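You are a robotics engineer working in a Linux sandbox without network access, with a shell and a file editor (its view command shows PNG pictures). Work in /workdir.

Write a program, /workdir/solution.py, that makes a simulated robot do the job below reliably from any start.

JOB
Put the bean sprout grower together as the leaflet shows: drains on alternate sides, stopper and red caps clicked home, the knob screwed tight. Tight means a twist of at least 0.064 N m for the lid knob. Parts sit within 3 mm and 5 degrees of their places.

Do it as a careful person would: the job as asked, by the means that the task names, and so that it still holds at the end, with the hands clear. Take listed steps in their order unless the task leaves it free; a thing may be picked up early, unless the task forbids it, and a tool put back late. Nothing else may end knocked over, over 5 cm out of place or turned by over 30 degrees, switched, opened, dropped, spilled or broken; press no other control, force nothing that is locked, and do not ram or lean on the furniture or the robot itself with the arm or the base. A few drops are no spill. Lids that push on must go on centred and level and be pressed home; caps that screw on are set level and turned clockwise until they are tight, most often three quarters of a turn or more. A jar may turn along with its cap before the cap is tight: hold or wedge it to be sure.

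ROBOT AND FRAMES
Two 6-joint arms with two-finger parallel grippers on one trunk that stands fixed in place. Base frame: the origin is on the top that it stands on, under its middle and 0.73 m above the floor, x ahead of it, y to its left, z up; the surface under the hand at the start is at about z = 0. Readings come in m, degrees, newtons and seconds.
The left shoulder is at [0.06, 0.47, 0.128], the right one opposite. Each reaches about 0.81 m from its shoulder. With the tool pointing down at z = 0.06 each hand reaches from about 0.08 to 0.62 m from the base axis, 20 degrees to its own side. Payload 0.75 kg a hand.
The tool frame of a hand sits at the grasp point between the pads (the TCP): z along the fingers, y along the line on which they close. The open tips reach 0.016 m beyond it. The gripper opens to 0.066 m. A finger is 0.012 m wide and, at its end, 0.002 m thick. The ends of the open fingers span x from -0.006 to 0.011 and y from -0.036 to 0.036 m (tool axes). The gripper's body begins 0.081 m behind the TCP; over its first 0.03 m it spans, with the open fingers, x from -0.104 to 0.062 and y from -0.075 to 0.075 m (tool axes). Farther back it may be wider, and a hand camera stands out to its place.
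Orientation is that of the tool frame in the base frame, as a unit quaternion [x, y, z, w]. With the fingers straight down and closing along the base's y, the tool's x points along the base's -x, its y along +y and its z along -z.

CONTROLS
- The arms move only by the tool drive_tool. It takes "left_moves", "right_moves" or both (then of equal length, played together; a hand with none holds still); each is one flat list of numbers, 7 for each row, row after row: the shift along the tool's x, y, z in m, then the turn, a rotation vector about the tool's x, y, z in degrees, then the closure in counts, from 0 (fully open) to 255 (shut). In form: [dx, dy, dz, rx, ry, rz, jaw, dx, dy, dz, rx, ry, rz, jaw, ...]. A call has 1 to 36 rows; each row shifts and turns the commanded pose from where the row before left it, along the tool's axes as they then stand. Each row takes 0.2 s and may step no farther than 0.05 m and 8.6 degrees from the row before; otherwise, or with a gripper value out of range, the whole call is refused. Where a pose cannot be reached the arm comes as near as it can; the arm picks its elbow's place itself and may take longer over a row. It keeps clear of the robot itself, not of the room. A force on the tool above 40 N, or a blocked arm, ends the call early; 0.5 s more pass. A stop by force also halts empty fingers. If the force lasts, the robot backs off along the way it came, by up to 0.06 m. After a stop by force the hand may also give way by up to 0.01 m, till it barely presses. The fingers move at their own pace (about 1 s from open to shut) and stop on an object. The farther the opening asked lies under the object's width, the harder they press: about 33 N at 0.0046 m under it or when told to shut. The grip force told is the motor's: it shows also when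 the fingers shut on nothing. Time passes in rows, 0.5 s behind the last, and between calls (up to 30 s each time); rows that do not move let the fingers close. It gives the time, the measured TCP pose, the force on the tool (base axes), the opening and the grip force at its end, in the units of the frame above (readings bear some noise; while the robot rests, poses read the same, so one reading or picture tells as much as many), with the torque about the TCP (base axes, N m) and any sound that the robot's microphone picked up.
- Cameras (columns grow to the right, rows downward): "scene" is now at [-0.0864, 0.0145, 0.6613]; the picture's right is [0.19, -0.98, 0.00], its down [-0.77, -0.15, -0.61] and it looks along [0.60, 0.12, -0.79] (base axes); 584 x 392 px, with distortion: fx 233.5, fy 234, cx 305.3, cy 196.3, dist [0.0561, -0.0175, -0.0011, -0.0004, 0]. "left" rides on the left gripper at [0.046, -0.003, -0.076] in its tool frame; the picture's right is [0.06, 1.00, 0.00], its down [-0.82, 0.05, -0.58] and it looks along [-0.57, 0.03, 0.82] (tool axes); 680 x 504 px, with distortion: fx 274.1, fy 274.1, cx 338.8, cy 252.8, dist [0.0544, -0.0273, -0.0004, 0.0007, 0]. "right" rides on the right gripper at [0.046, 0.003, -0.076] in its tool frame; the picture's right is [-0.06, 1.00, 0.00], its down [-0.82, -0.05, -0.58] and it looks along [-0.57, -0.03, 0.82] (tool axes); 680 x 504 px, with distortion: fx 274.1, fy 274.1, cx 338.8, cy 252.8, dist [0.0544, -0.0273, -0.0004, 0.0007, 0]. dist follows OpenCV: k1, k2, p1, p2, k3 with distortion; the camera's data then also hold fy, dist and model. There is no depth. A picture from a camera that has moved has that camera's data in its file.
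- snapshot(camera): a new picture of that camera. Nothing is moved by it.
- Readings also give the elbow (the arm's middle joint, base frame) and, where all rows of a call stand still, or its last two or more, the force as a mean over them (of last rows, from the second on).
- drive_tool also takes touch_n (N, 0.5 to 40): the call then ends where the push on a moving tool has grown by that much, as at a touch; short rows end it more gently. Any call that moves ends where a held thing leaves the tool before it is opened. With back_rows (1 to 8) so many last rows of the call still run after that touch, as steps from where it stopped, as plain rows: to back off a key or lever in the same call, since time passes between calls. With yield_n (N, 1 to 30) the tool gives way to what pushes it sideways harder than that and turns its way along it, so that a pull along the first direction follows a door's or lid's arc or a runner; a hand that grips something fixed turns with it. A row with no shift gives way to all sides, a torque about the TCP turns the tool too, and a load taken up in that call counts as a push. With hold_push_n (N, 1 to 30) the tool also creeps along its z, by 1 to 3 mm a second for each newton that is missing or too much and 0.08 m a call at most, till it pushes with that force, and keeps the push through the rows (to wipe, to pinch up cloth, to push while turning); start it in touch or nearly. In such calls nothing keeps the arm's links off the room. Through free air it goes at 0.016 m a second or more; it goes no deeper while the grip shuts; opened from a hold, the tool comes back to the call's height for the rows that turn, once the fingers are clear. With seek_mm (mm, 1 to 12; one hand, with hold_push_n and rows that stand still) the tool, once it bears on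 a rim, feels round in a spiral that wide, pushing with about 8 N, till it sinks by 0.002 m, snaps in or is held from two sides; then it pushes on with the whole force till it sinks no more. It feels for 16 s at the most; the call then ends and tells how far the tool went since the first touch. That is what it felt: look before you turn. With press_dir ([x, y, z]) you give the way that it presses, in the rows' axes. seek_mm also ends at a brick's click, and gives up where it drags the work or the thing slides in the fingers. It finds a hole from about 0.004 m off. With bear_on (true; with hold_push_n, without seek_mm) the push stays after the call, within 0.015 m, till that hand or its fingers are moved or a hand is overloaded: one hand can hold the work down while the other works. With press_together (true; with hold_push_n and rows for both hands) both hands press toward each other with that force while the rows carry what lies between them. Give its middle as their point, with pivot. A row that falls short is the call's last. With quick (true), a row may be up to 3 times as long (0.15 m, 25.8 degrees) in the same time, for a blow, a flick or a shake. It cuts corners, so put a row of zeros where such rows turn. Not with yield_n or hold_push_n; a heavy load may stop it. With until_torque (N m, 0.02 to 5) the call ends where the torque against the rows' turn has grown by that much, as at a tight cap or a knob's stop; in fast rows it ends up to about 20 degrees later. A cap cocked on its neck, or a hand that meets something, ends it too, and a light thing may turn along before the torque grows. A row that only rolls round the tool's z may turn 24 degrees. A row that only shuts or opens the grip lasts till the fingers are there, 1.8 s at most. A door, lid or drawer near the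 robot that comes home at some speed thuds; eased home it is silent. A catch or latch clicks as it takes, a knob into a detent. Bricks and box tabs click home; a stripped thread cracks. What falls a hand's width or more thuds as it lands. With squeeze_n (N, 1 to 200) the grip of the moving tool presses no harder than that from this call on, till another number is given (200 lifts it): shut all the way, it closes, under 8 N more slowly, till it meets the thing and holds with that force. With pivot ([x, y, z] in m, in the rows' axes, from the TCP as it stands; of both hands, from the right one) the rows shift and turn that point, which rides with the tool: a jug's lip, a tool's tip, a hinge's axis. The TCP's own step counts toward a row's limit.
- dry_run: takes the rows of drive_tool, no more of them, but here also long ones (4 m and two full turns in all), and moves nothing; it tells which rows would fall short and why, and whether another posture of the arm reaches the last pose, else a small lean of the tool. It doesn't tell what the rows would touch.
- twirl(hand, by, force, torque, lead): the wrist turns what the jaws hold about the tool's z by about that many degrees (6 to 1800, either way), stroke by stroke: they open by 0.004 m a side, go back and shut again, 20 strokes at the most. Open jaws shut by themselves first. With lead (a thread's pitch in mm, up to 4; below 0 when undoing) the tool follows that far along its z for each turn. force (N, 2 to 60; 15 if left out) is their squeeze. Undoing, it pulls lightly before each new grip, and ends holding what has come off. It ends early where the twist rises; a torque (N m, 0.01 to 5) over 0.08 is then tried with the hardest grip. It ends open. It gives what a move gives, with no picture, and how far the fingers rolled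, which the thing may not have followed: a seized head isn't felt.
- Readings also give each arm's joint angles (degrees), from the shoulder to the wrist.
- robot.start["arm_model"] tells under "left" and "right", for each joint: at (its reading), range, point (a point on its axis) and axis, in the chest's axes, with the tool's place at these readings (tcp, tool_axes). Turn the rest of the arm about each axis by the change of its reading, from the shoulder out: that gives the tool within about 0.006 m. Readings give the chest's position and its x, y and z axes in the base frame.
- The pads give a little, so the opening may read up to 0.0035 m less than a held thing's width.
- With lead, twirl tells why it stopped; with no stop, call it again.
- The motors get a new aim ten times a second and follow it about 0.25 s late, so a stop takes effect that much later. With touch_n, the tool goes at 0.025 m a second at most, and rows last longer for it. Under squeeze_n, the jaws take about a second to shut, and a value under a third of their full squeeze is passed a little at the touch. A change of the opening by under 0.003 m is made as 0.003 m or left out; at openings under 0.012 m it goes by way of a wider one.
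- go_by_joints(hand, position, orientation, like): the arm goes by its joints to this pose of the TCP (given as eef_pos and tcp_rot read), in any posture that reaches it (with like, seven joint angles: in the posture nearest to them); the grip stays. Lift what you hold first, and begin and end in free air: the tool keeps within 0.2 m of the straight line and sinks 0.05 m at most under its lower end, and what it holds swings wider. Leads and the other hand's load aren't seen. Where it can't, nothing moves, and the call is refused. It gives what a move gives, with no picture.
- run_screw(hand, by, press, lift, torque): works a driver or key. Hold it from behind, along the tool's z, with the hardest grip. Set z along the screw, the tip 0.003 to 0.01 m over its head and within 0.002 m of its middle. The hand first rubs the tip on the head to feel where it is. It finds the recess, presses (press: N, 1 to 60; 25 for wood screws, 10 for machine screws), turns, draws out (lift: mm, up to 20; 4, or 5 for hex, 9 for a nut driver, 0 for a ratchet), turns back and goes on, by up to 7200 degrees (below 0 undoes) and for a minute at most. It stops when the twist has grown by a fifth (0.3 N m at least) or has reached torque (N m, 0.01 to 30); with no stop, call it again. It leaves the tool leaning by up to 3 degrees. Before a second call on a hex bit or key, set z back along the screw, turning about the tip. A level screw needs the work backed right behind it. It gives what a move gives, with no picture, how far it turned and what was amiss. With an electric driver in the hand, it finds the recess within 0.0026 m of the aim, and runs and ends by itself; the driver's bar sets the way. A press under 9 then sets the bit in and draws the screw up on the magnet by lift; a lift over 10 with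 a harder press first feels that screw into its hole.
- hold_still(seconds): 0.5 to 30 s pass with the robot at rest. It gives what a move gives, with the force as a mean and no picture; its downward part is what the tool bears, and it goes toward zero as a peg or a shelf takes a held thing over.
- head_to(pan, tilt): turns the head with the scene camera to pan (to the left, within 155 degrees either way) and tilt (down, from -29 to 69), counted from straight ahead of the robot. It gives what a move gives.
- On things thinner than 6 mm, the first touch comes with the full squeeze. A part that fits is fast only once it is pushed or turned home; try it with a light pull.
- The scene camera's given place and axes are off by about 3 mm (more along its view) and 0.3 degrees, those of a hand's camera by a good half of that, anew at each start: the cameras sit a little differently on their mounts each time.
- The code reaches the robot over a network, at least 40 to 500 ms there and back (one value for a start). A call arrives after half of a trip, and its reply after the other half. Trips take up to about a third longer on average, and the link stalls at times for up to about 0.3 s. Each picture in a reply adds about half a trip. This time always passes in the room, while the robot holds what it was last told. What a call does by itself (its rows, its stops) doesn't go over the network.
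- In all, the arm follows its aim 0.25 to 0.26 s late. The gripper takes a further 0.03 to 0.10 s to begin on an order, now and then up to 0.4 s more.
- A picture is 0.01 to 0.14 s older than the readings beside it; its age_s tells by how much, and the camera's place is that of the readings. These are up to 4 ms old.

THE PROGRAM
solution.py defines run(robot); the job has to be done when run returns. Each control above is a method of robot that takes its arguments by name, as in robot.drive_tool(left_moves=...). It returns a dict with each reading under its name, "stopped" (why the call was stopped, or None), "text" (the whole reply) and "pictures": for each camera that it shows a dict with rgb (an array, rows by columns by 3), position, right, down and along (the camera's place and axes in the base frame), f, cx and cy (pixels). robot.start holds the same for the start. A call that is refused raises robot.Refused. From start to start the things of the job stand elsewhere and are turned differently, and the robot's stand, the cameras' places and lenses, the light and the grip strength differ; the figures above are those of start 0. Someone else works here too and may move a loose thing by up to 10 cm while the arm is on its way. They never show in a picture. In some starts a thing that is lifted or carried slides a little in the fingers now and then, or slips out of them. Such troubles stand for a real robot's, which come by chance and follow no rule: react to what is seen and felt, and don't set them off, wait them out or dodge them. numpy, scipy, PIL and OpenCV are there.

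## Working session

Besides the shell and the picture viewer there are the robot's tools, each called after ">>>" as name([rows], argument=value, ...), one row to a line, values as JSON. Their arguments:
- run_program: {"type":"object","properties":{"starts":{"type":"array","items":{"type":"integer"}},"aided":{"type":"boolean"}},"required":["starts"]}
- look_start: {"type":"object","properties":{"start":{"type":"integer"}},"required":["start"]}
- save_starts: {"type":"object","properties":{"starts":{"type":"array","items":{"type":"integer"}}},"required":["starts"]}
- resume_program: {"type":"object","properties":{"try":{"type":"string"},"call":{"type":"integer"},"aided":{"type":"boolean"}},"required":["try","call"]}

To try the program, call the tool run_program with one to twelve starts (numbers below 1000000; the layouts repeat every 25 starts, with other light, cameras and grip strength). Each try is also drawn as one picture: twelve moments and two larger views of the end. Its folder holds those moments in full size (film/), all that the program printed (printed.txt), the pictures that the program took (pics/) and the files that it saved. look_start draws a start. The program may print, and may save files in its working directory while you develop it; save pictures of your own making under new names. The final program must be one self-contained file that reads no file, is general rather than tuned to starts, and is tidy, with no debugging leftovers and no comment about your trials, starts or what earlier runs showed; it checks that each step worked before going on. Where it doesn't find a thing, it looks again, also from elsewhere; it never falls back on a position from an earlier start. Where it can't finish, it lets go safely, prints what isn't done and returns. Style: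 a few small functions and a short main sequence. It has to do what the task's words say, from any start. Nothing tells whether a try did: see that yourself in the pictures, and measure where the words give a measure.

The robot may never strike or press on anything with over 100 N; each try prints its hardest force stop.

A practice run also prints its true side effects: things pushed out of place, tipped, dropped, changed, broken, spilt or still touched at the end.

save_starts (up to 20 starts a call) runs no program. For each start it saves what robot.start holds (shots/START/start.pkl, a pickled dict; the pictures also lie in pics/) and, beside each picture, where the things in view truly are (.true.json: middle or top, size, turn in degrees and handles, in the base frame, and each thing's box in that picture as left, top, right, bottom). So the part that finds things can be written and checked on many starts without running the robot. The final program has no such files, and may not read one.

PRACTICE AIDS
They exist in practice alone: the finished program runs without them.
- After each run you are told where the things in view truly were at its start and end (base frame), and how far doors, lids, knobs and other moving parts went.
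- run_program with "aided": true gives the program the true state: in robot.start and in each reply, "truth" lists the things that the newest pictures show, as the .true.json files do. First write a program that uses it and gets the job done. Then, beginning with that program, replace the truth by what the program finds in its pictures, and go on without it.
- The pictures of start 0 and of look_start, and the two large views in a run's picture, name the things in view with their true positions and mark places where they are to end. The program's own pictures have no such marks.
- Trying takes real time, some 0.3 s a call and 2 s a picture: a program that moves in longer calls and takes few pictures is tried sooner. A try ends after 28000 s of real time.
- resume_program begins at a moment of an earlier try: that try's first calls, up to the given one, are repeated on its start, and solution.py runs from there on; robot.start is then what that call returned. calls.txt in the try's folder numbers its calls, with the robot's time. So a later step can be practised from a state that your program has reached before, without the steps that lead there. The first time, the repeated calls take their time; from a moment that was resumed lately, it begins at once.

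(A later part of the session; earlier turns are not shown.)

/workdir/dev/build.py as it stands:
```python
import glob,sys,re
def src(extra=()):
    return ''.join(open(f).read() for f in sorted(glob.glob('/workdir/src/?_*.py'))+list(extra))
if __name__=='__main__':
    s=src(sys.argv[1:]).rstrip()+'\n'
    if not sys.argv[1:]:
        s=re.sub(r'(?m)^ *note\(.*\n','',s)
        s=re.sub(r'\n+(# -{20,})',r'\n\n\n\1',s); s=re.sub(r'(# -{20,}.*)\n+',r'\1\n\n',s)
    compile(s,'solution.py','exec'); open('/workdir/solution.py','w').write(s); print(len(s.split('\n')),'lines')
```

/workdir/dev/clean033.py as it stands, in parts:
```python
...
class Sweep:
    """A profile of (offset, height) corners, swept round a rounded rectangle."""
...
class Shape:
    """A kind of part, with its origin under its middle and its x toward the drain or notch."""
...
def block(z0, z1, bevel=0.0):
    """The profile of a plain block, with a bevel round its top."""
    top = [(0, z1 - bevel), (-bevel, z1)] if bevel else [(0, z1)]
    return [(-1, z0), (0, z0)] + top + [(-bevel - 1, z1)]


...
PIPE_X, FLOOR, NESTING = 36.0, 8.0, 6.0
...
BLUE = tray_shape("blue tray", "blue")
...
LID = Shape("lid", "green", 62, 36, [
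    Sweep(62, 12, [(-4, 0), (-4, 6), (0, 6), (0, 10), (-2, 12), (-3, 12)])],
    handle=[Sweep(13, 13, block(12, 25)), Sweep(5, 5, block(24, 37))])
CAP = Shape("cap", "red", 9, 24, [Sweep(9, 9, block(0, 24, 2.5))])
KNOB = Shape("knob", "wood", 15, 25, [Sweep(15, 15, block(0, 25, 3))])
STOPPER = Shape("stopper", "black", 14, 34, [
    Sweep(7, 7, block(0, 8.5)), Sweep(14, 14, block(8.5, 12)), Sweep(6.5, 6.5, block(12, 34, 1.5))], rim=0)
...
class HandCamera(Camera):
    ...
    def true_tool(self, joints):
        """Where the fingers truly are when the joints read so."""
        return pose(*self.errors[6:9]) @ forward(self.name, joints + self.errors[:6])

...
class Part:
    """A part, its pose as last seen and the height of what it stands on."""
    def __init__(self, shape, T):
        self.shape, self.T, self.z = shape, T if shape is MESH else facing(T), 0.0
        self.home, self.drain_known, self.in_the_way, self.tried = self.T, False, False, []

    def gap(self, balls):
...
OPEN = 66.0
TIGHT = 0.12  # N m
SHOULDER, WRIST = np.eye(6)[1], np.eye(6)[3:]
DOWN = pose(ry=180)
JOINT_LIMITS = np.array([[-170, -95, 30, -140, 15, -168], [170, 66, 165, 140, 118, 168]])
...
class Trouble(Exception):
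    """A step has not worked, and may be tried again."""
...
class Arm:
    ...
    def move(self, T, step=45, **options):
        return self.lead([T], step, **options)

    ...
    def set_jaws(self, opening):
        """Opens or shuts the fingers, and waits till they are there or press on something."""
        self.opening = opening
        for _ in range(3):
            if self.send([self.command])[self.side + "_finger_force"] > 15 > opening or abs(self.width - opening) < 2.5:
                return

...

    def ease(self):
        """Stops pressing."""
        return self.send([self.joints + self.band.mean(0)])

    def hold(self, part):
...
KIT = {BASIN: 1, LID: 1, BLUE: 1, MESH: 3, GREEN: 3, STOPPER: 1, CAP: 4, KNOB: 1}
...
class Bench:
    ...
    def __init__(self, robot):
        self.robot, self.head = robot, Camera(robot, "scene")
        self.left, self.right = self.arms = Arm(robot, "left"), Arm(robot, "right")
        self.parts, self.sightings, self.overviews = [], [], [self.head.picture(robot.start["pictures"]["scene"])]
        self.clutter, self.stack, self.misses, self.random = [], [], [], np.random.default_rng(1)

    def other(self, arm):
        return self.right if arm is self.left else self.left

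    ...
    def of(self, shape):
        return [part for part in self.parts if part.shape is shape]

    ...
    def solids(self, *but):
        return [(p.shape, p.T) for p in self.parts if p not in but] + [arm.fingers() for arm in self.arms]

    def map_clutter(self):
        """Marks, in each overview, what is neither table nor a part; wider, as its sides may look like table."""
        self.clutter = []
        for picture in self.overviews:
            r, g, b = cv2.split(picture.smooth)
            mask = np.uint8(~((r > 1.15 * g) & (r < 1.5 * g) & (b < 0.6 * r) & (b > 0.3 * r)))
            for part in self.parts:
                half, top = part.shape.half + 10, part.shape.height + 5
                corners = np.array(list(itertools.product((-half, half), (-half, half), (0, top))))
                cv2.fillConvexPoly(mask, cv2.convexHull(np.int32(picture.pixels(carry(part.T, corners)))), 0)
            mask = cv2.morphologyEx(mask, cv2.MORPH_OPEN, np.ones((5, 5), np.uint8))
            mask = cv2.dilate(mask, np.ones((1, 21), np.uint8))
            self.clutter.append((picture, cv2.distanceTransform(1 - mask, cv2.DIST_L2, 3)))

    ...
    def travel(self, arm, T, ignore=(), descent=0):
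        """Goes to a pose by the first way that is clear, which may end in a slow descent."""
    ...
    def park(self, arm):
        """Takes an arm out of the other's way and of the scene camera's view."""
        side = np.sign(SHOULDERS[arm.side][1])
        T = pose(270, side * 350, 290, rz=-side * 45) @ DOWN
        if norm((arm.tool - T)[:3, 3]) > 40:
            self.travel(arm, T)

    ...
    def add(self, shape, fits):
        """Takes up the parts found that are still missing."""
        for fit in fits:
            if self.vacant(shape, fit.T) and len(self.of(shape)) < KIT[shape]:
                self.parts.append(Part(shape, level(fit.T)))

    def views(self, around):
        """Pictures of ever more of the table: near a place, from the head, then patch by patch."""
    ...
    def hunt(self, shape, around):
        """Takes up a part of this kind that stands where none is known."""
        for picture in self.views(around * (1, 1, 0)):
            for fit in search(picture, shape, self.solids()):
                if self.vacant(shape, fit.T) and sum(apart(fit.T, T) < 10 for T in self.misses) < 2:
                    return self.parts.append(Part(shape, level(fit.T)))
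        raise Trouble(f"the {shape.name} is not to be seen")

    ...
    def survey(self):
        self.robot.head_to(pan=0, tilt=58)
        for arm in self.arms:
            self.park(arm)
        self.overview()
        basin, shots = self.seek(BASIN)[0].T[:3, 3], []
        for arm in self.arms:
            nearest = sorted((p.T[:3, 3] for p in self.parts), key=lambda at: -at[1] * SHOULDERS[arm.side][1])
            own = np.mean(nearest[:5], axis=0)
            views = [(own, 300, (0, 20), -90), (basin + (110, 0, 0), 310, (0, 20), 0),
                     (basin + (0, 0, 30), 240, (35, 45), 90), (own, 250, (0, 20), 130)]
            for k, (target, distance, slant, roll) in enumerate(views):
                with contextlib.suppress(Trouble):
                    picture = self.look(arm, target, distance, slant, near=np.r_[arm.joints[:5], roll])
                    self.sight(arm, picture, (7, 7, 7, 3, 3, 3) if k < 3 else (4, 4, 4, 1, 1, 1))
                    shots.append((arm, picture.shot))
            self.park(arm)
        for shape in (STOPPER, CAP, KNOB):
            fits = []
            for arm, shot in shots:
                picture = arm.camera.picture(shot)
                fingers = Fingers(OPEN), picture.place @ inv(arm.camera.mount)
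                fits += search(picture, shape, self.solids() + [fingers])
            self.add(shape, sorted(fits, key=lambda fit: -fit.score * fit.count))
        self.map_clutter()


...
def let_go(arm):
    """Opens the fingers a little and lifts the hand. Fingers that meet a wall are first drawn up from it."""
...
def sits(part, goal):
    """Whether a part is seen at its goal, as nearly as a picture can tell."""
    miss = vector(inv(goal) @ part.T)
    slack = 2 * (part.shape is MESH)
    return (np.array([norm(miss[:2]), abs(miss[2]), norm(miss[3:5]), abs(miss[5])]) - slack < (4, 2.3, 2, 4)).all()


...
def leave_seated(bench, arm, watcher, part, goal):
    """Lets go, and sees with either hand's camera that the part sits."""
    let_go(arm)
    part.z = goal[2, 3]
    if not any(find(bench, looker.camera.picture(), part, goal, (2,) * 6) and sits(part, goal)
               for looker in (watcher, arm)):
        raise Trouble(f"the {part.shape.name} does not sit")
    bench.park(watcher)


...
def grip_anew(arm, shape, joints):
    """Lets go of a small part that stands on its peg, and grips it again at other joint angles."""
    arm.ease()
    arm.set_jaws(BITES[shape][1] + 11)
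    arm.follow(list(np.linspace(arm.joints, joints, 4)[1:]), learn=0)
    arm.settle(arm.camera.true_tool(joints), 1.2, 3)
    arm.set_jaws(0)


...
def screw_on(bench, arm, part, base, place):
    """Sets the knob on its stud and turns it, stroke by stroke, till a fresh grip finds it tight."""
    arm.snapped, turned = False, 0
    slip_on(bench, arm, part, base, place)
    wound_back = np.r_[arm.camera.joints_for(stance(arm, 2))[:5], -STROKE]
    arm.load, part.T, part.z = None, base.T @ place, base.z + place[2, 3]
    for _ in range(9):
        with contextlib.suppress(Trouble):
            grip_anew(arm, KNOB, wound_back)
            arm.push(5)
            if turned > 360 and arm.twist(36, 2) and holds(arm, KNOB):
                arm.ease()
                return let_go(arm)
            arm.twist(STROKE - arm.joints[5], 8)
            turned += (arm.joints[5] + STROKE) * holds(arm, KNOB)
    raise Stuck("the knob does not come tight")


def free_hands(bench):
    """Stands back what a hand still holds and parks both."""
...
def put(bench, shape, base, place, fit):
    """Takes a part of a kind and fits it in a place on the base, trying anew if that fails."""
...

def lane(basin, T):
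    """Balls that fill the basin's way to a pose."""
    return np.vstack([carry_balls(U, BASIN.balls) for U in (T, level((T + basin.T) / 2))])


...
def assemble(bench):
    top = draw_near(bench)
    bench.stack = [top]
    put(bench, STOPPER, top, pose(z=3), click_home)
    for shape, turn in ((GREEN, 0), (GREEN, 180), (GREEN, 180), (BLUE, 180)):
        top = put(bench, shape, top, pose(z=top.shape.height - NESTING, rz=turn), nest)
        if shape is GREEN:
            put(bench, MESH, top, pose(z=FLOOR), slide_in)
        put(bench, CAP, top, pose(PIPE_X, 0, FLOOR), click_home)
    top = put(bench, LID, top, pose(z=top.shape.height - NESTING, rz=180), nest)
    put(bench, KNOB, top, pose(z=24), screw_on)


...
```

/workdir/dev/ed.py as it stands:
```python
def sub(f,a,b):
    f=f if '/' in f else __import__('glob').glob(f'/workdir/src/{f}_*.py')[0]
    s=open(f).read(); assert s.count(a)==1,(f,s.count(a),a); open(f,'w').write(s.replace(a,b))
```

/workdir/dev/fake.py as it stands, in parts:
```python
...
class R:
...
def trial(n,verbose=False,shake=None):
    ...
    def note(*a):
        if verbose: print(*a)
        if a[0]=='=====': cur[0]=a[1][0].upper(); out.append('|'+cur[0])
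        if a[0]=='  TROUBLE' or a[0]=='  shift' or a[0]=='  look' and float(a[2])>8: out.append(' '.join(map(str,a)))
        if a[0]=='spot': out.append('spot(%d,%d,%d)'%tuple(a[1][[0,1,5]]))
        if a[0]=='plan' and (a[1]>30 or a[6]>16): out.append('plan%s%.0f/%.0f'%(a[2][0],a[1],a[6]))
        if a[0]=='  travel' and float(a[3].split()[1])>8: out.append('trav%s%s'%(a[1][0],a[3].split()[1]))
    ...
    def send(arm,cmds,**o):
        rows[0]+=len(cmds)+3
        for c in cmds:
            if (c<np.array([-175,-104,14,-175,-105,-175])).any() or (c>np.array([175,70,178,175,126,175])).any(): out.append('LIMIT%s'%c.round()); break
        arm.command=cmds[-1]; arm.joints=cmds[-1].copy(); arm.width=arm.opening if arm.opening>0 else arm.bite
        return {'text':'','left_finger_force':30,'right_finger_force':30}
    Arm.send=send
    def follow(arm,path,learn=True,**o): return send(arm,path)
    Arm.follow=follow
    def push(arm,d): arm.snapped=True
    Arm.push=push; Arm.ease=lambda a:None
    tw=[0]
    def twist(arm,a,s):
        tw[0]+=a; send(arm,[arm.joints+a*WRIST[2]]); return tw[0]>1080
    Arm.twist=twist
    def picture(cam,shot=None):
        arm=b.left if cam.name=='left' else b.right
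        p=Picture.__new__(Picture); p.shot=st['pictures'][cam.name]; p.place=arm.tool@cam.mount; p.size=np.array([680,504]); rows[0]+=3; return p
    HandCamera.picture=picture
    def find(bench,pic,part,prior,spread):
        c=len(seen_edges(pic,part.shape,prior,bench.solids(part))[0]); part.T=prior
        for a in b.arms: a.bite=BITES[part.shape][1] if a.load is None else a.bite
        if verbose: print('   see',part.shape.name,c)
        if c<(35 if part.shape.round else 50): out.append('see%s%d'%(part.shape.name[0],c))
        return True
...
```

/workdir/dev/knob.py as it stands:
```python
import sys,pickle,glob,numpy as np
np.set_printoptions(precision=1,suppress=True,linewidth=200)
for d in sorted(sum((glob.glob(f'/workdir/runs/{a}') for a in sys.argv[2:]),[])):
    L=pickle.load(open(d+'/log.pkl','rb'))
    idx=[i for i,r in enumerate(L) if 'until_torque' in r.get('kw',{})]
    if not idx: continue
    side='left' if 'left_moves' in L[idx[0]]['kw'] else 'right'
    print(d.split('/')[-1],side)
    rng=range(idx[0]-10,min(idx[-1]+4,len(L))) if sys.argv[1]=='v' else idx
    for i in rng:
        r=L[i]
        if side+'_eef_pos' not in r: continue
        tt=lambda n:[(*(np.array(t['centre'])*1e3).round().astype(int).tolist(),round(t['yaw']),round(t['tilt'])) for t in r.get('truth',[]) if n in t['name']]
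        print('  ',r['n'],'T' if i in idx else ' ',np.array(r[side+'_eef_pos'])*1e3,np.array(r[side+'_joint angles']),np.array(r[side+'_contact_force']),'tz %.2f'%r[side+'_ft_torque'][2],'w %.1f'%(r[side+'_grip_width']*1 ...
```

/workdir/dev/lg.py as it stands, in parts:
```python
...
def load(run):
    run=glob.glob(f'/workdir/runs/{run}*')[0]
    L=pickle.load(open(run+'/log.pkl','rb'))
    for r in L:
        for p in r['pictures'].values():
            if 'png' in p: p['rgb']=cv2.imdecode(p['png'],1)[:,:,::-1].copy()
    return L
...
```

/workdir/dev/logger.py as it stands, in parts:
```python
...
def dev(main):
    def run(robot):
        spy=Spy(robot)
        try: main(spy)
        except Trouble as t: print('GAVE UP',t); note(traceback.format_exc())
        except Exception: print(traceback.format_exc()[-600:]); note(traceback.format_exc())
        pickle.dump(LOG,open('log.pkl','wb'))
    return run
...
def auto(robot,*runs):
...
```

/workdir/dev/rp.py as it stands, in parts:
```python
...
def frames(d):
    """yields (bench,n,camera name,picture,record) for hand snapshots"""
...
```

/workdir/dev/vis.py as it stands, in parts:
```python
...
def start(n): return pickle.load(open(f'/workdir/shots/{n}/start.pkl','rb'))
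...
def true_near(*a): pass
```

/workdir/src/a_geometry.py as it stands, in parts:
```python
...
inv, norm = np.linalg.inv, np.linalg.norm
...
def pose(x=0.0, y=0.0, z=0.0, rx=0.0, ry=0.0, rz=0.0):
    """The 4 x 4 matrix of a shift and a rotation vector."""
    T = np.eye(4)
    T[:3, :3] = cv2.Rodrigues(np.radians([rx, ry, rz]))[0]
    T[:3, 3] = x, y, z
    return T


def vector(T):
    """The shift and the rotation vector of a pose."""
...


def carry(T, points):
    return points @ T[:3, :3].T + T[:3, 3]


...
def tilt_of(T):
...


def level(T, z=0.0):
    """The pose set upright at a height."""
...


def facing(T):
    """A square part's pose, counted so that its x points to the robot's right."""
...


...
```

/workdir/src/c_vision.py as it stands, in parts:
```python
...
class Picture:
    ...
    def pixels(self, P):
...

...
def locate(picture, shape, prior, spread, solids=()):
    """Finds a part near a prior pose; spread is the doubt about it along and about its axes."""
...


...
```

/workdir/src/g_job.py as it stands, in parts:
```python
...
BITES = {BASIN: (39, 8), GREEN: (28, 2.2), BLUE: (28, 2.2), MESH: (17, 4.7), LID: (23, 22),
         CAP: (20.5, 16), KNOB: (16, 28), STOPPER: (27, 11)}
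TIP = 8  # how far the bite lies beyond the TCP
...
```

```bash
cd /workdir/dev; cat > /tmp/lidfit.py <<'E'
import sys; sys.path.insert(0,'/workdir/dev')
from rp import *
for d in sorted(glob.glob('/workdir/runs/03[24]_*')):
    out=None
    for b,i,cam,pic,r in frames(d):
        if b.stack[-1].shape is CAP and sum(p.shape is CAP for p in b.stack)==4 and b.of(LID) and b.of(LID)[0].z>0 and out is None:
            lid,tray=b.of(LID)[0],b.of(BLUE)[0]; p=pic(); lid.T=tray.T@pose(z=38,rz=180)
            ft=locate(p,BLUE,level(tray.T,tray.z),(4,4,2,.7,.7,2),b.solids(tray))
            fl=locate(p,LID,level(lid.T,tray.z+38),(6,6,4,3,3,6),b.solids(lid))
            out=1
            print(d[-12:],cam,'tray z %.1f'%(tray.T[2,3]-tray.z),'| refit',vector(inv(tray.T)@ft.T).round(1),'%.2f %d'%(ft.share,ft.count),'| lid dz %.1f tilt %.1f'%(fl.T[2,3]-tray.z-38,tilt_of(fl.T)),'rel',vector(inv(ft.T@pose(z=38,rz=180))@fl.T).round(1),'%.2f %d'%(fl.share,fl.count))
E
python3 /tmp/lidfit.py
```

```text
032_start317 left tray z 1.2 | refit [ 1.2  0.2 -0.   0.1 -0.3 -0.2] 0.98 50 | lid dz 0.9 tilt 0.0 rel [ 0.1  0.3 -0.2  0.1 -0.1  0.1] 1.00 96
032_start318 left tray z 2.4 | refit [ 2.6 -0.8 -0.2 -0.  -0.   0.3] 0.88 65 | lid dz 2.3 tilt 0.4 rel [-0.2  0.2  0.  -0.4  0.1 -0.3] 1.00 110
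032_start322 left tray z 2.1 | refit [ 0.8 -0.6 -1.  -0.2 -0.5 -0.4] 0.98 50 | lid dz 1.7 tilt 0.5 rel [-0.5  0.1  0.6 -0.2 -0.3  0. ] 1.00 100
032_start323 left tray z 0.5 | refit [ 2.5  0.1 -0.7 -0.8 -0.1  0.6] 0.83 73 | lid dz 0.6 tilt 0.2 rel [-0.5  0.1  0.8 -0.9  0.2 -0.7] 1.00 100
032_start324 left tray z 0.9 | refit [ 1.5 -1.3 -0.4 -0.2 -0.1 -0.3] 0.97 69 | lid dz 0.3 tilt 0.1 rel [ 0.4  0.4 -0.3 -0.2 -0.1 -0. ] 1.00 98
032_start325 left tray z -1.9 | refit [-2.5  0.8  1.8  0.1  0.3 -0.1] 1.00 37 | lid dz -2.1 tilt 0.6 rel [ 0.9  0.4 -2.1 -0.1  0.4  0. ] 0.99 86
032_start326 left tray z -1.2 | refit [ 2.7  0.7  1.3  0.6  2.7 -0.3] 0.79 81 | lid dz -1.2 tilt 0.1 rel [ 1.   0.3 -1.3  0.4  2.9  0.3] 1.00 93
032_start327 left tray z 3.1 | refit [ 1.2 -1.  -0.2 -0.9  1.6  1.1] 0.81 71 | lid dz 2.8 tilt 0.2 rel [ 0.7 -0.2 -0.2 -1.2  1.9 -1.4] 1.00 110
032_start328 left tray z -0.5 | refit [ 2.1  0.2 -0.1 -0.3 -0.1 -0. ] 0.98 51 | lid dz -0.8 tilt 0.4 rel [ 0.2  0.4 -0.1 -0.5  0.  -0.2] 1.00 96
032_start329 left tray z -1.4 | refit [ 0.7 -0.6  1.3  0.2  0.4 -0.1] 0.96 46 | lid dz -1.4 tilt 0.7 rel [ 0.5  0.6 -1.3  0.5  0.5  0.8] 0.99 109
032_start330 left tray z -2.0 | refit [ 2.3  0.1  0.9 -0.   0.5 -0.3] 0.96 71 | lid dz -2.1 tilt 0.3 rel [ 0.   0.4 -0.9 -0.   0.4  0.2] 1.00 110
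032_start331 left tray z -0.5 | refit [ 3.8 -0.5  3.2  0.5  3.5 -0.1] 0.84 87 | lid dz -0.5 tilt 0.6 rel [ 1.9  0.1 -3.3 -0.4  3.4 -0.2] 0.97 89
034_start336 left tray z 3.6 | refit [ 0.1  0.5  0.  -0.3 -0.5 -0. ] 1.00 65 | lid dz 3.3 tilt 0.6 rel [ 0.1 -0.2 -0.4 -0.4 -0.4 -0.1] 1.00 100
034_start341 left tray z 0.9 | refit [ 1.1  0.   0.4  0.1 -0.   0.1] 0.90 64 | lid dz 0.3 tilt 0.2 rel [ 0.3  0.5 -1.  -0.1 -0.1  0. ] 1.00 102
034_start343 left tray z -1.7 | refit [ 0.2 -0.7  0.7 -0.4  0.4  0.2] 1.00 72 | lid dz -1.6 tilt 0.4 rel [ 0.4  0.6 -0.7 -0.3  0.4  0.1] 1.00 104
```

```bash
cd /workdir/dev; cat > /tmp/e1.py <<'E'
import sys; sys.path.insert(0,'/workdir/dev')
from ed import sub
# --- clutter
sub('f','''        self.clutter, self.stack, self.misses, self.random = [], [], [], np.random.default_rng(1)
''','''        self.clutter, self.stands, self.stack, self.misses, self.random = [], [], [], [], np.random.default_rng(1)
''')
sub('f','''        self.clutter = []
        for picture in self.overviews:''','''        self.clutter = []
        self.stands += [(part.shape, part.T) for part in self.parts if not part.z]
        for picture in self.overviews:''')
sub('f','''            for part in self.parts:
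                half, top = part.shape.half + 10, part.shape.height + 5
''','''            for shape, T in self.stands:
                half, top = shape.half + 10, shape.height + 5
''')
sub('f','picture.pixels(carry(part.T, corners))','picture.pixels(carry(T, corners))')
sub('f','''                    return self.parts.append(Part(shape, level(fit.T)))
''','''                    self.parts.append(Part(shape, level(fit.T)))
                    return self.map_clutter()
''')
sub('f','''        for shape in (STOPPER, CAP, KNOB):
            fits = []
''','''        for shape in [shape for shape in KIT if len(self.of(shape)) < KIT[shape]]:
            fits = []
''')
# --- bearing down
sub('e','''TIGHT = 0.12  # N m
''','''TIGHT = 0.12  # N m
STIFFNESS = 4.5  # N m a degree, of the shoulder and the elbow
''')
sub('e','''    def ease(self):
        """Stops pressing."""
        return self.send([self.joints + self.band.mean(0)])
''','''    def bear(self, force):
        """Has the joints press the tool straight down with a force, some 8 N of which their friction takes."""
        drops = np.array([(self.tool - self.camera.true_tool(self.joints + turn))[2, 3] for turn in np.eye(6)])
        return self.send([self.joints + self.band.mean(0) + force * np.degrees(drops / 1000) / STIFFNESS])
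''')
sub('h','''    arm.ease()
    arm.set_jaws(BITES[shape][1] + 11)
''','''    arm.bear(6 * (shape is KNOB))
    arm.set_jaws(BITES[shape][1] + 11)
''')
sub('h','''    arm.ease()
    part.T, part.z = arm.carried''','''    arm.bear(0)
    part.T, part.z = arm.carried''')
sub('h','''    """Sets the knob on its stud and turns it, stroke by stroke, till a fresh grip finds it tight."""
''','''    """Sets the knob on its stud and turns it, stroke by stroke, till a fresh grip finds it tight.

    The hand bears down on it all the while, or it would work the lid out of its seat."""
''')
sub('h','''            arm.push(5)
''','''            arm.bear(18)
''')
sub('h','''                arm.ease()
                return let_go(arm)''','''                arm.bear(6)
                return let_go(arm)''')
# --- last look at the lid
sub('h','''    if not any(find(bench, looker.camera.picture(), part, goal, (2,) * 6) and sits(part, goal)
               for looker in (watcher, arm)):
        raise Trouble(f"the {part.shape.name} does not sit")
    bench.park(watcher)
''','''    for looker in watcher, arm:
        if find(bench, looker.camera.picture(), part, goal, (2,) * 6) and sits(part, goal):
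            part.last_look = looker, looker.tool, part.T
            return bench.park(watcher)
    raise Trouble(f"the {part.shape.name} does not sit")
''')
sub('d','''        self.home, self.drain_known, self.in_the_way, self.tried = self.T, False, False, []
''','''        self.home, self.drain_known, self.in_the_way, self.tried, self.last_look = self.T, False, False, [], None
''')
sub('b','''CAP = Shape(''','''COVER = Shape("lid with its knob", "green", 62, 49, LID.sweeps, handle=[Sweep(16, 16, block(12, 50))])
CAP = Shape(''')
sub('g','''         CAP: (20.5, 16),''','''         COVER: (40, 28), CAP: (20.5, 16),''')
sub('h','''def lane(basin, T):''','''def still_sits(bench, lid):
    """Looks at the lid again from where it was seen to sit. True if it lies as low and as level as then."""
    def fit_near(T, spread):
        rim = BLUE, T @ pose(z=NESTING - BLUE.height)
        return locate(picture, COVER, T, spread, bench.solids(*bench.stack) + [rim])

    looker, tool, before = lid.last_look
    bench.park(bench.other(looker))
    bench.travel(looker, tool)
    picture = looker.camera.picture()
    fits = [fit_near(before @ pose(rz=turn), (12, 12, 4, 3, 3, 8)) for turn in range(-45, 45, 15)]
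    fit = fit_near(max(fits, key=lambda fit: fit.share * fit.count).T, (2,) * 6)
    lid.T, miss = fit.T, vector(inv(before) @ fit.T)
    note("  still sits", miss, fit.share, fit.count, true_near(LID, lid.T))
    return fit.share > 0.55 and abs(miss[2]) < 2 and norm(miss[3:5]) < 1.5


def close_up(bench, tray):
    """Puts on the lid and the knob. If the turning has brought the lid out, it is set back by the knob."""
    place = pose(z=tray.shape.height - NESTING, rz=180)
    lid = put(bench, LID, tray, place, nest)
    knob = put(bench, KNOB, lid, pose(z=24), screw_on)
    if not still_sits(bench, lid):
        bench.stack = bench.stack[:-2]
        bench.parts.remove(knob)
        lid.shape = COVER
        put(bench, COVER, tray, place, nest)


def lane(basin, T):''')
sub('h','''    top = put(bench, LID, top, pose(z=top.shape.height - NESTING, rz=180), nest)
    put(bench, KNOB, top, pose(z=24), screw_on)
''','''    close_up(bench, top)
''')
E
python3 /tmp/e1.py; grep -n "ease()" ../src/*.py; sed -i "s/Arm.push=push; Arm.ease=lambda a:None/Arm.push=push; Arm.bear=lambda a,f:None; vis.still_sits=lambda *a:True/" fake.py; cat m_resume.py 2>/dev/null; ls *.py | tr '\n' ' '; grep -n "===== lid\|===== knob" ../runs/034*/notes.txt ../runs/031_start312/notes.txt ../runs/032_start32[279]/notes.txt
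```

```text
base.py bm.py build.py c1.py c2.py c3.py c4.py c5.py c6.py capcalls.py clean026.py clean033.py ed.py ev.py fake.py geo.py hb.py hid.py inv.py k1.py kin.py knob.py lg.py logger.py m.py mkbench.py mkhand.py mksmall.py mont.py moves.py p1.py q1.py q2.py q3.py q4.py q5.py q6.py q7.py r1.py r2.py r3.py r4.py r5.py rp.py rp2.py rp3.py s1.py s10.py s2.py s3.py s4.py s5.py s6.py s7.py s8.py s9.py sb.py slides.py stiff.py stiff2.py stops.py sunk.py t1.py t10.py t11.py t2.py t3.py t4.py t5.py t6.py t7.py t8.py t9.py tr.py v1.py v10.py v11.py v12.py v13.py v14.py v15.py v2.py v3.py v4.py v5.py v6.py v7.py v8.py v9.py vis.py x1.py x2.py x3.py x_dab.py x_peck.py ../runs/034_start336/notes.txt:391:===== lid 406
../runs/034_start336/notes.txt:420:===== knob 433
../runs/034_start341/notes.txt:355:===== lid 372
../runs/034_start341/notes.txt:381:===== knob 396
../runs/034_start343/notes.txt:395:===== lid 377
../runs/034_start343/notes.txt:419:===== knob 400
../runs/031_start312/notes.txt:328:===== lid 345
../runs/031_start312/notes.txt:350:===== knob 367
../runs/032_start322/notes.txt:391:===== lid 383
../runs/032_start322/notes.txt:412:===== knob 403
../runs/032_start327/notes.txt:377:===== lid 363
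../runs/032_start327/notes.txt:403:===== knob 387
../runs/032_start329/notes.txt:383:===== lid 373
../runs/032_start329/notes.txt:410:===== knob 403
```

```bash
cd /workdir/dev; cat r5.py; cat > k2.py <<'E'
def main(robot):
    bench=auto(robot,'034_','031_start312','032_start32')
    close_up(bench,[p for p in bench.stack if p.shape is BLUE][0])
    print('done'); free_hands(bench)
run=dev(main)
E
python3 build.py logger.py k2.py; sed -n '372,376p' ../runs/034_start341/calls.txt; python3 - <<'E'
import pickle
for d,n in(('034_start341',372),('034_start343',377),('031_start312',345),('034_start336',406)):
    L=pickle.load(open(f'/workdir/runs/{d}/log.pkl','rb')); 
    print(d,L[n]['n'],L[n]['call'],L[n]['time_s'],[l for l in open(f'/workdir/runs/{d}/calls.txt') if l.split()[0]==str(n)])
E
```

```text
from r2 import *
E={0:[],1:[]}
for run,sts in(('023',(117,118,103,105,108,110,111,113,114,100,107)),('018',(4,12,20,1,2))):
  for st in sts:
    L=load(f'{run}_start{st}'); stop=next((r['n'] for r in L if r['stopped'] and 'torque' not in r['stopped']),9999)
    for i in snaps(L,30,stop):
        r=L[i]; c=list(r['pictures'])[0]
        if c=='scene' or not r['state']['hands'][c][1] or r['state']['hands'][c][1][0]!='cap': continue
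        b,c,pic=state(L,i); arm=getattr(b,c); base=top(b)
        part=min(b.loose(CAP),key=lambda p:norm((p.T-arm.carried)[:3,3])); part.T=arm.carried
        f=locate(pic,CAP,arm.carried,(2,2,1.5,1.2,1.2,.01),b.solids(part)); part.T=f.T
        g=locate(pic,base.shape,level(base.T,base.z),(4,4,2,.7,.7,2),b.solids(base))
        mid=lambda s,T:carry(T,np.array([0,0,s.height/2]))
        tt=lambda s,T:min((np.array(t['centre'])*1e3 for t in r['truth'] if NAMES.get(t['name']) is s),key=lambda c:norm(c-mid(s,T)),default=np.full(3,np.nan))
        e=g.T[:3,:3].T@((mid(CAP,f.T)-mid(base.shape,g.T))-(tt(CAP,f.T)-tt(base.shape,g.T)))
        low=int(f.T[2,3]-base.z<48); side=carry(inv(g.T),pic.place[:3,3])[:2]
        J=np.array([[1,0,0,0,24*.01745,0],[0,1,0,-24*.01745,0,36*.01745]]); sd=np.sqrt(np.diag(J@g.cov@J.T))
        E[low].append(e)
        if abs(e[:2]).max()>1.5: print(st,i,'low' if low else 'high','err',e.round(1),'cam',side.round(),'sd',sd.round(2),'share %.2f'%g.share)
for k in E: e=np.array(E[k]); print(k,len(e),np.nanmean(e,0),np.nanstd(e,0))
1798 lines
372 650.6 s drive_tool
373 653.5 s drive_tool
374 655.9 s drive_tool
375 656.1 s snapshot
376 657.8 s drive_tool
034_start341 372 drive_tool 650.6 ['372 650.6 s drive_tool\n']
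034_start343 377 drive_tool 630.2 ['377 630.2 s drive_tool\n']
031_start312 345 drive_tool 549.8 ['345 549.8 s drive_tool\n']
034_start336 406 drive_tool 641.1 ['406 641.1 s drive_tool\n']
```

>>> resume_program(try="031_start312", call=345, aided=true)

```text
start 312: the program ran to its end; ended at 746 s after 98 calls; force stops 0; side effects: none; picture: runs/035_start312/film.png
truly, at the start (base frame, m): drip basin middle [0.268, -0.001, 0.028], turned -83.0 degrees; sprouting tray middle [0.242, 0.175, 0.022], turned -93.0 degrees; seed mesh middle [0.263, -0.163, 0.012], turned -80.0 degrees; sprouting tray middle [0.251, 0.353, 0.022], turned -78.0 degrees; seed mesh middle [0.258, -0.325, 0.012], turned -60.0 degrees; sprouting tray middle [0.43, 0.17, 0.022], turned -97.0 degrees; seed mesh middle [0.449, -0.153, 0.012], turned -97.0 degrees; watering tray middle [0.425, 0.364, 0.022], turned -93.0 degrees; grower lid middle [0.482, -0.325, 0.018], turned -103.0 degrees; basin stopper middle [0.515, 0.056, 0.017], turned -76.0 degrees; siphon cap middle [0.462, 0.036, 0.012], turned -91.0 degrees; siphon cap middle [0.37, 0.03, 0.012], turned -103.0 degrees; siphon cap middle [0.412, -0.057, 0.012], turned -72.0 degrees; siphon cap middle [0.42, -0.003, 0.012], turned -69.0 degrees; lid knob middle [0.498, -0.026, 0.013], turned -82.0 degrees; mung bean tin middle [0.342, 0.51, 0.067], turned -90.0 degrees
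truly, at the end (base frame, m): drip basin middle [0.203, -0.018, 0.028], turned -89.0 degrees; sprouting tray middle [0.203, -0.018, 0.071], turned -89.0 degrees; sprouting tray middle [0.203, -0.017, 0.109], turned 91.0 degrees; sprouting tray middle [0.203, -0.016, 0.147], turned -89.0 degrees; watering tray middle [0.203, -0.016, 0.185], turned 91.0 degrees; grower lid middle [0.203, -0.015, 0.219], turned -89.0 degrees; lid knob middle [0.203, -0.015, 0.238], turned 9.0 degrees; mung bean tin middle [0.342, 0.51, 0.067], turned -90.0 degrees; rinsing jug middle [0.351, -0.51, 0.06], turned -90.0 degrees
done
```

>>> resume_program(try="034_start343", call=377, aided=true)

```text
start 343: the program ran to its end; ended at 833 s after 91 calls; force stops 0; side effects: none; picture: runs/036_start343/film.png
truly, at the start (base frame, m): drip basin middle [0.306, 0.018, 0.028], turned -90.0 degrees; sprouting tray middle [0.124, 0.153, 0.022], turned -70.0 degrees; seed mesh middle [0.151, -0.047, 0.012], turned -92.0 degrees; sprouting tray middle [0.243, 0.326, 0.022], turned -103.0 degrees; seed mesh middle [0.206, -0.24, 0.012], turned -107.0 degrees; sprouting tray middle [0.403, 0.181, 0.022], turned -89.0 degrees; seed mesh middle [0.367, -0.164, 0.012], turned -83.0 degrees; watering tray middle [0.408, 0.363, 0.022], turned -95.0 degrees; grower lid middle [0.409, -0.357, 0.018], turned -103.0 degrees; basin stopper middle [0.453, 0.083, 0.017], turned -86.0 degrees; siphon cap middle [0.309, 0.158, 0.012], turned -97.0 degrees; siphon cap middle [0.405, 0.076, 0.012], turned -107.0 degrees; siphon cap middle [0.404, -0.005, 0.012], turned -62.0 degrees; siphon cap middle [0.435, -0.045, 0.012], turned -76.0 degrees; lid knob middle [0.452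, 0.003, 0.013], turned -77.0 degrees; sprout grower leaflet middle [0.626, -0.063, 0.133], turned -98.0 degrees
truly, at the end (base frame, m): drip basin middle [0.205, -0.019, 0.028], turned -88.0 degrees; sprouting tray middle [0.206, -0.019, 0.071], turned -89.0 degrees; sprouting tray middle [0.206, -0.018, 0.147], turned -89.0 degrees; sprouting tray middle [0.206, -0.018, 0.109], turned 91.0 degrees; watering tray middle [0.206, -0.017, 0.185], turned 91.0 degrees; grower lid middle [0.206, -0.017, 0.219], turned -88.0 degrees; lid knob middle [0.206, -0.017, 0.238], turned 16.0 degrees; mung bean tin middle [0.342, 0.51, 0.067], turned -90.0 degrees; rinsing jug middle [0.351, -0.51, 0.06], turned -90.0 degrees
done
```

```bash
cd /workdir/dev; python3 knob.py v 035_start312 036_start343 | cut -c1-165 | awk '/ T /{print p; print; getline; print; getline; print} {p=$0}' | cut -c4-; grep -h "sits\|tight" ../runs/03[56]*/notes.txt
```

```text
398   [204.9 -17.6 252.7] [  72.3   26.6    0.    47.5   -0.1  106.2 -144.9] [ -4.2 -11.8   9.8] tz -0.05 w 28.5 lid (204, -16, 219, -89, 0) knob (204, -15, 241, 
399 T [205.1 -17.2 250.6] [ 72.2  26.9   0.   47.4  -0.1 106.3 142.6] [-1.3 -3.8 13.8] tz 0.04 w 28.5 lid (204, -15, 219, -89, 0) knob (204, -15, 240, 84, 0) 
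400   [205.3 -16.8 250.8] [ 72.3  27.1   0.   46.9   0.  106.6 142.6] [-0.6  0.4  7.4] tz 0.00 w 28.5 lid (204, -15, 219, -89, 0) knob (204, -15, 241, 84, 0) 
401   [205.8 -16.1 250.6] [ 72.3  27.1   0.   46.9  -0.1 106.4 142.6] [-2.  -4.7 -0.5] tz 0.01 w 39.5 lid (204, -16, 219, -89, 0) knob (204, -16, 240, 83, 0) 
408   [208.6 -13.4 249.2] [  72.1   27.6    0.    46.4   -0.3  105.9 -144.9] [ 0.3 -2.  12.6] tz 0.01 w 27.5 lid (203, -15, 219, -89, 0) knob (203, -15, 240, 86, 
409 T [202.3 -11.6 247.1] [ 72.8  27.8   0.   46.5   0.  106.1 142.6] [-0.5  3.5 16. ] tz -0.02 w 26.8 lid (204, -15, 219, -89, 0) knob (204, -15, 239, 159, 0) 
410   [202.3 -11.6 247.2] [ 72.8  27.8   0.   46.5   0.  106.1 142.6] [-2.2 -8.5  0.5] tz -0.01 w 26.8 lid (204, -15, 219, -89, 0) knob (204, -15, 239, 159, 0) 
411   [202.4 -11.5 246.6] [ 72.8  27.9   0.   46.4   0.  106.1 142.2] [-1.4 -5.6 -1.9] tz -0.02 w 38.8 lid (203, -15, 219, -89, 0) knob (203, -15, 239, 159, 0) 
417   [204.2 -17.9 250.9] [  72.4   26.5    0.    47.9   -0.2  106.  -145.5] [ 0.4  2.1 18. ] tz -0.07 w 28.5 lid (204, -15, 219, -89, 0) knob (204, -15, 239, 162
418 T [204.1 -17.3 249.2] [  72.4   26.6    0.    48.1   -0.2  105.9 -109.8] [-2.6 -8.6 10.4] tz 0.03 w 28.5 lid (204, -15, 219, -89, 0) knob (204, -15, 239, 127,
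419 T [205.4 -17.9 247.7] [ 72.3  26.9   0.   47.8  -0.2 106.2 137.8] [-1.2 -6.3 10.9] tz 0.05 w 28.5 lid (204, -15, 219, -89, 0) knob (204, -15, 238, -121, 0) 
420   [205.4 -17.8 247.7] [ 72.3  27.    0.   47.6  -0.2 106.4 137.9] [ -3.9 -11.7   1.1] tz -0.02 w 28.5 lid (204, -15, 219, -89, 0) knob (204, -15, 238, -121, 0
425   [204.4 -18.  250.3] [  72.2   26.5    0.    48.1    0.1  105.9 -145.3] [ -3.3 -10.5  11.1] tz 0.01 w 28.4 lid (204, -15, 219, -89, 0) knob (204, -15, 238, -
426 T [204.  -17.3 249.1] [  72.2   26.9    0.    47.6    0.4  106.3 -109.8] [-1.1 -4.8 12.1] tz 0.01 w 28.4 lid (204, -15, 219, -89, 0) knob (204, -15, 238, -156
427 T [206.1 -17.7 245.2] [ 72.   27.1   0.   48.    0.2 106.2  90.4] [0.4 0.  2.7] tz -0.04 w 27.2 lid (203, -15, 219, -89, 0) knob (203, -15, 238, 9, 0) stopped
428   [206.1 -17.7 245. ] [ 72.   26.3   0.   49.4   0.2 104.8  90.4] [ 2.3  7.1 12.2] tz -0.02 w 27.2 lid (203, -15, 219, -89, 0) knob (203, -15, 238, 9, 0) 
435   [205.7 -16.4 251.2] [  72.3   25.8    0.    49.    -0.3  104.4 -144.8] [ 2.3  5.5 19.9] tz -0.02 w 28.5 lid (203, -15, 219, -89, 0) knob (203, -15, 238, 9, 
436 T [205.7 -16.5 250.9] [  72.3   25.8    0.    49.1   -0.3  104.3 -142.9] [-1.6 -2.3 -0.6] tz -0.10 w 28.5 lid (203, -15, 219, -89, 0) knob (203, -15, 238, 9, 
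437   [205.8 -16.7 250.8] [  72.3   25.1    0.    50.2   -0.3  103.3 -143. ] [ 3.4  8.3 11.6] tz -0.01 w 28.5 lid (203, -15, 219, -89, 0) knob (203, -15, 238, 9, 
438   [205.5 -15.9 249.4] [  72.3   25.1    0.    50.4   -0.2  103.  -143.3] [1.  4.7 4.5] tz -0.04 w 40.5 lid (203, -15, 219, -89, 0) knob (203, -15, 238, 9, 0) 
421   [205.7 -15.4 251.3] [  72.9   26.     0.    48.6   -1.6  104.5 -145. ] [-1.5 -4.  13.3] tz 0.02 w 28.4 lid (207, -17, 219, -89, 0) knob (207, -17, 241, 15, 
422 T [207.3 -16.2 249.8] [ 72.7  26.1   0.   48.7  -1.7 104.6 142.6] [-1.1 -2.4 17.2] tz 0.00 w 28.4 lid (206, -18, 219, -89, 0) knob (206, -18, 240, 87, 0) 
423   [207.3 -16.2 249.8] [ 72.7  26.1   0.   48.7  -1.7 104.6 142.6] [-3.  -8.8 -0.1] tz -0.01 w 28.4 lid (206, -18, 219, -89, 0) knob (206, -18, 240, 87, 0) 
424   [207.6 -16.3 249.9] [ 72.7  26.2   0.   48.7  -1.8 104.7 142.6] [-0.7 -2.2 -1.8] tz 0.02 w 39.2 lid (207, -18, 219, -89, 0) knob (207, -18, 240, 87, 0) 
431   [206.  -14.8 250.2] [  72.9   26.6    0.    48.    -1.7  105.  -145.2] [-2.4 -4.4 12.6] tz 0.00 w 29.2 lid (206, -17, 219, -89, 0) knob (206, -17, 240, 89, 
432 T [205.7 -13.2 244.5] [ 72.9  27.1   0.   48.2  -1.4 104.8 142.3] [-0.2  0.2 10.7] tz 0.03 w 27.0 lid (206, -17, 219, -89, 0) knob (206, -17, 239, 177, 0) 
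433   [205.7 -13.2 244.5] [ 72.9  27.1   0.   48.1  -1.5 104.8 142.6] [-0.7 -3.3  4. ] tz -0.04 w 27.0 lid (206, -17, 219, -89, 0) knob (206, -17, 239, 176, 0) 
434   [206.  -13.3 244.6] [ 72.9  27.1   0.   48.1  -1.6 104.8 142.6] [-0.6 -1.3 -0.4] tz 0.01 w 38.9 lid (206, -17, 219, -89, 0) knob (206, -17, 239, 176, 0) 
441   [208.8 -12.1 253.4] [  72.8   26.4    0.    47.7   -1.9  104.1 -144.8] [ 1.9  5.1 19.8] tz 0.02 w 28.4 lid (206, -16, 219, -89, 0) knob (206, -16, 239, 179,
442 T [209.6 -13.3 252.2] [  72.6   27.     0.    46.8   -2.   105.2 -109.4] [ 0.8  1.7 18.4] tz 0.06 w 28.4 lid (206, -16, 219, -89, 0) knob (206, -16, 239, 145,
443 T [205.4 -10.6 250. ] [ 73.1  27.3   0.   46.8  -1.7 105.1 138.8] [-1.7 -2.9  8.6] tz 0.03 w 28.4 lid (206, -16, 219, -89, 0) knob (206, -16, 238, -102, 0) 
444   [205.4 -10.6 250.1] [ 73.2  27.3   0.   46.7  -1.8 105.1 138.9] [-2.9 -9.9 -0.2] tz 0.01 w 28.4 lid (206, -16, 219, -89, 0) knob (206, -16, 238, -102, 0) 
450   [206.  -14.1 250.3] [  72.8   26.2    0.    48.5   -1.5  104.3 -145. ] [ 2.4  7.7 19.7] tz 0.00 w 28.8 lid (206, -17, 219, -89, 0) knob (206, -17, 238, -102
451 T [205.7 -14.  247.7] [  72.9   26.2    0.    49.1   -1.6  103.9 -109. ] [ 0.8  5.1 15.6] tz 0.05 w 28.8 lid (206, -17, 219, -89, 0) knob (206, -17, 238, -141
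452 T [207.2 -13.9 245.1] [ 72.9  26.7   0.   48.7  -1.8 104.4  91.5] [ 0.  -1.5  0.4] tz -0.03 w 28.4 lid (206, -17, 219, -89, 0) knob (206, -17, 238, 15, 0) sto
453   [207.4 -14.  245. ] [ 72.7  26.5   0.   49.1  -1.4 104.   90.9] [ 3.8 10.1 11. ] tz -0.06 w 28.4 lid (206, -17, 219, -89, 0) knob (206, -17, 238, 15, 0) 
460   [206.7 -14.2 248.7] [  72.8   25.9    0.    49.4   -1.6  103.5 -145.1] [ 2.9  9.8 20.3] tz -0.06 w 28.4 lid (206, -17, 219, -89, 0) knob (206, -17, 238, 15,
461 T [206.8 -14.2 248.5] [  72.8   25.8    0.    49.5   -1.7  103.4 -144. ] [-1.4 -1.8 -0.5] tz -0.09 w 28.4 lid (206, -17, 219, -88, 0) knob (206, -17, 238, 15,
462   [206.8 -14.3 248.5] [  72.8   25.8    0.    49.5   -1.7  103.4 -144.1] [1.8 5.6 4.8] tz -0.07 w 28.4 lid (206, -17, 219, -88, 0) knob (206, -17, 238, 16, 0)
463   [207.  -14.2 248.4] [  72.8   25.8    0.    49.5   -1.8  103.4 -144.5] [1.3 5.3 4.6] tz 0.00 w 40.3 lid (206, -17, 219, -88, 0) knob (206, -17, 238, 16, 0) 
  sits [-1.21 -0.37 -0.43  0.13 -0.08  0.33] <203 -16 219 yaw -89 tilt 0>
  tight 2.0638176639646986 [0.28, 0.07, -0.1] <203 -15 238 yaw 9 tilt 0>
  still sits [-0.45  0.25 -0.02  0.03  0.05  0.35] 1.0 94 <203 -15 219 yaw -89 tilt 0>
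  sits [-0.36  0.99 -0.85  0.1  -0.14  0.17] <207 -17 219 yaw -89 tilt 0>
  tight 1.0468618170314699 [0.18, 0.12, -0.09] <206 -17 238 yaw 15 tilt 0>
  still sits [ -0.15  -0.63   0.74  -0.34  -0.12 -89.33] 1.0 96 <206 -17 219 yaw -88 tilt 0>
```

```bash
cd /workdir/dev; grep -n -A6 "^def facing" ../src/a_geometry.py; python3 - <<'E'
from ed import sub
sub('h','lid.T, miss = fit.T, vector','lid.T, miss = facing(fit.T), vector')
E
cat > k3.py <<'E'
def main(robot):
    global let_go
    bench=auto(robot,'034_','031_start312','032_start32')
    plain=let_go; done=[]
    def bad(arm):
        if arm.load is None and not done and abs(arm.width-28)<3:
            done.append(1); T=arm.tool; big=robot.start['time_s']>600
            arm.move(pose(z=14)@T,4); arm.move((pose(12,-8,11)@T@pose(rz=25) if big else pose(3,2,11)@T@pose(rz=7)),4); arm.move(pose(z=-5)@arm.tool,4)
        return plain(arm)
    let_go=bad
    close_up(bench,[p for p in bench.stack if p.shape is BLUE][0])
    print('done'); free_hands(bench)
run=dev(main)
E
python3 build.py logger.py k3.py
```

```text
49:def facing(T):
50-    """A square part's pose, counted so that its x points to the robot's right."""
51-    return T @ pose(rz=90 * round((-90 - yaw_of(T)) / 90))
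52-
53-
54-def apart(A, B):
55-    """The distance of two poses over the table."""
1806 lines
```

>>> resume_program(try="031_start312", call=345, aided=true)

```text
start 312: the program ran to its end; ended at 770 s after 126 calls; force stops 0; side effects: none; picture: runs/037_start312/film.png
truly, at the start (base frame, m): drip basin middle [0.268, -0.001, 0.028], turned -83.0 degrees; sprouting tray middle [0.242, 0.175, 0.022], turned -93.0 degrees; seed mesh middle [0.263, -0.163, 0.012], turned -80.0 degrees; sprouting tray middle [0.251, 0.353, 0.022], turned -78.0 degrees; seed mesh middle [0.258, -0.325, 0.012], turned -60.0 degrees; sprouting tray middle [0.43, 0.17, 0.022], turned -97.0 degrees; seed mesh middle [0.449, -0.153, 0.012], turned -97.0 degrees; watering tray middle [0.425, 0.364, 0.022], turned -93.0 degrees; grower lid middle [0.482, -0.325, 0.018], turned -103.0 degrees; basin stopper middle [0.515, 0.056, 0.017], turned -76.0 degrees; siphon cap middle [0.462, 0.036, 0.012], turned -91.0 degrees; siphon cap middle [0.37, 0.03, 0.012], turned -103.0 degrees; siphon cap middle [0.412, -0.057, 0.012], turned -72.0 degrees; siphon cap middle [0.42, -0.003, 0.012], turned -69.0 degrees; lid knob middle [0.498, -0.026, 0.013], turned -82.0 degrees; mung bean tin middle [0.342, 0.51, 0.067], turned -90.0 degrees
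truly, at the end (base frame, m): drip basin middle [0.203, -0.018, 0.028], turned -89.0 degrees; sprouting tray middle [0.203, -0.018, 0.071], turned -89.0 degrees; sprouting tray middle [0.203, -0.017, 0.109], turned 91.0 degrees; sprouting tray middle [0.204, -0.017, 0.147], turned -89.0 degrees; watering tray middle [0.204, -0.016, 0.185], turned 91.0 degrees; grower lid middle [0.204, -0.016, 0.219], turned -89.0 degrees; lid knob middle [0.204, -0.016, 0.238], turned -49.0 degrees; mung bean tin middle [0.342, 0.51, 0.067], turned -90.0 degrees; rinsing jug middle [0.351, -0.51, 0.06], turned -90.0 degrees
done
```

>>> resume_program(try="034_start343", call=377, aided=true)

```text
start 343: the program ran to its end; ended at 867 s after 123 calls; force stops 0; side effects: none; picture: runs/038_start343/film.png
truly, at the start (base frame, m): drip basin middle [0.306, 0.018, 0.028], turned -90.0 degrees; sprouting tray middle [0.124, 0.153, 0.022], turned -70.0 degrees; seed mesh middle [0.151, -0.047, 0.012], turned -92.0 degrees; sprouting tray middle [0.243, 0.326, 0.022], turned -103.0 degrees; seed mesh middle [0.206, -0.24, 0.012], turned -107.0 degrees; sprouting tray middle [0.403, 0.181, 0.022], turned -89.0 degrees; seed mesh middle [0.367, -0.164, 0.012], turned -83.0 degrees; watering tray middle [0.408, 0.363, 0.022], turned -95.0 degrees; grower lid middle [0.409, -0.357, 0.018], turned -103.0 degrees; basin stopper middle [0.453, 0.083, 0.017], turned -86.0 degrees; siphon cap middle [0.309, 0.158, 0.012], turned -97.0 degrees; siphon cap middle [0.405, 0.076, 0.012], turned -107.0 degrees; siphon cap middle [0.404, -0.005, 0.012], turned -62.0 degrees; siphon cap middle [0.435, -0.045, 0.012], turned -76.0 degrees; lid knob middle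 [0.452, 0.003, 0.013], turned -77.0 degrees; sprout grower leaflet middle [0.626, -0.063, 0.133], turned -98.0 degrees
truly, at the end (base frame, m): drip basin middle [0.205, -0.019, 0.028], turned -88.0 degrees; sprouting tray middle [0.206, -0.019, 0.071], turned -89.0 degrees; sprouting tray middle [0.206, -0.018, 0.147], turned -88.0 degrees; sprouting tray middle [0.206, -0.018, 0.109], turned 92.0 degrees; watering tray middle [0.207, -0.018, 0.185], turned 92.0 degrees; grower lid middle [0.207, -0.017, 0.219], turned -88.0 degrees; lid knob middle [0.207, -0.017, 0.238], turned -89.0 degrees; mung bean tin middle [0.342, 0.51, 0.067], turned -90.0 degrees; rinsing jug middle [0.351, -0.51, 0.06], turned -90.0 degrees
done
```

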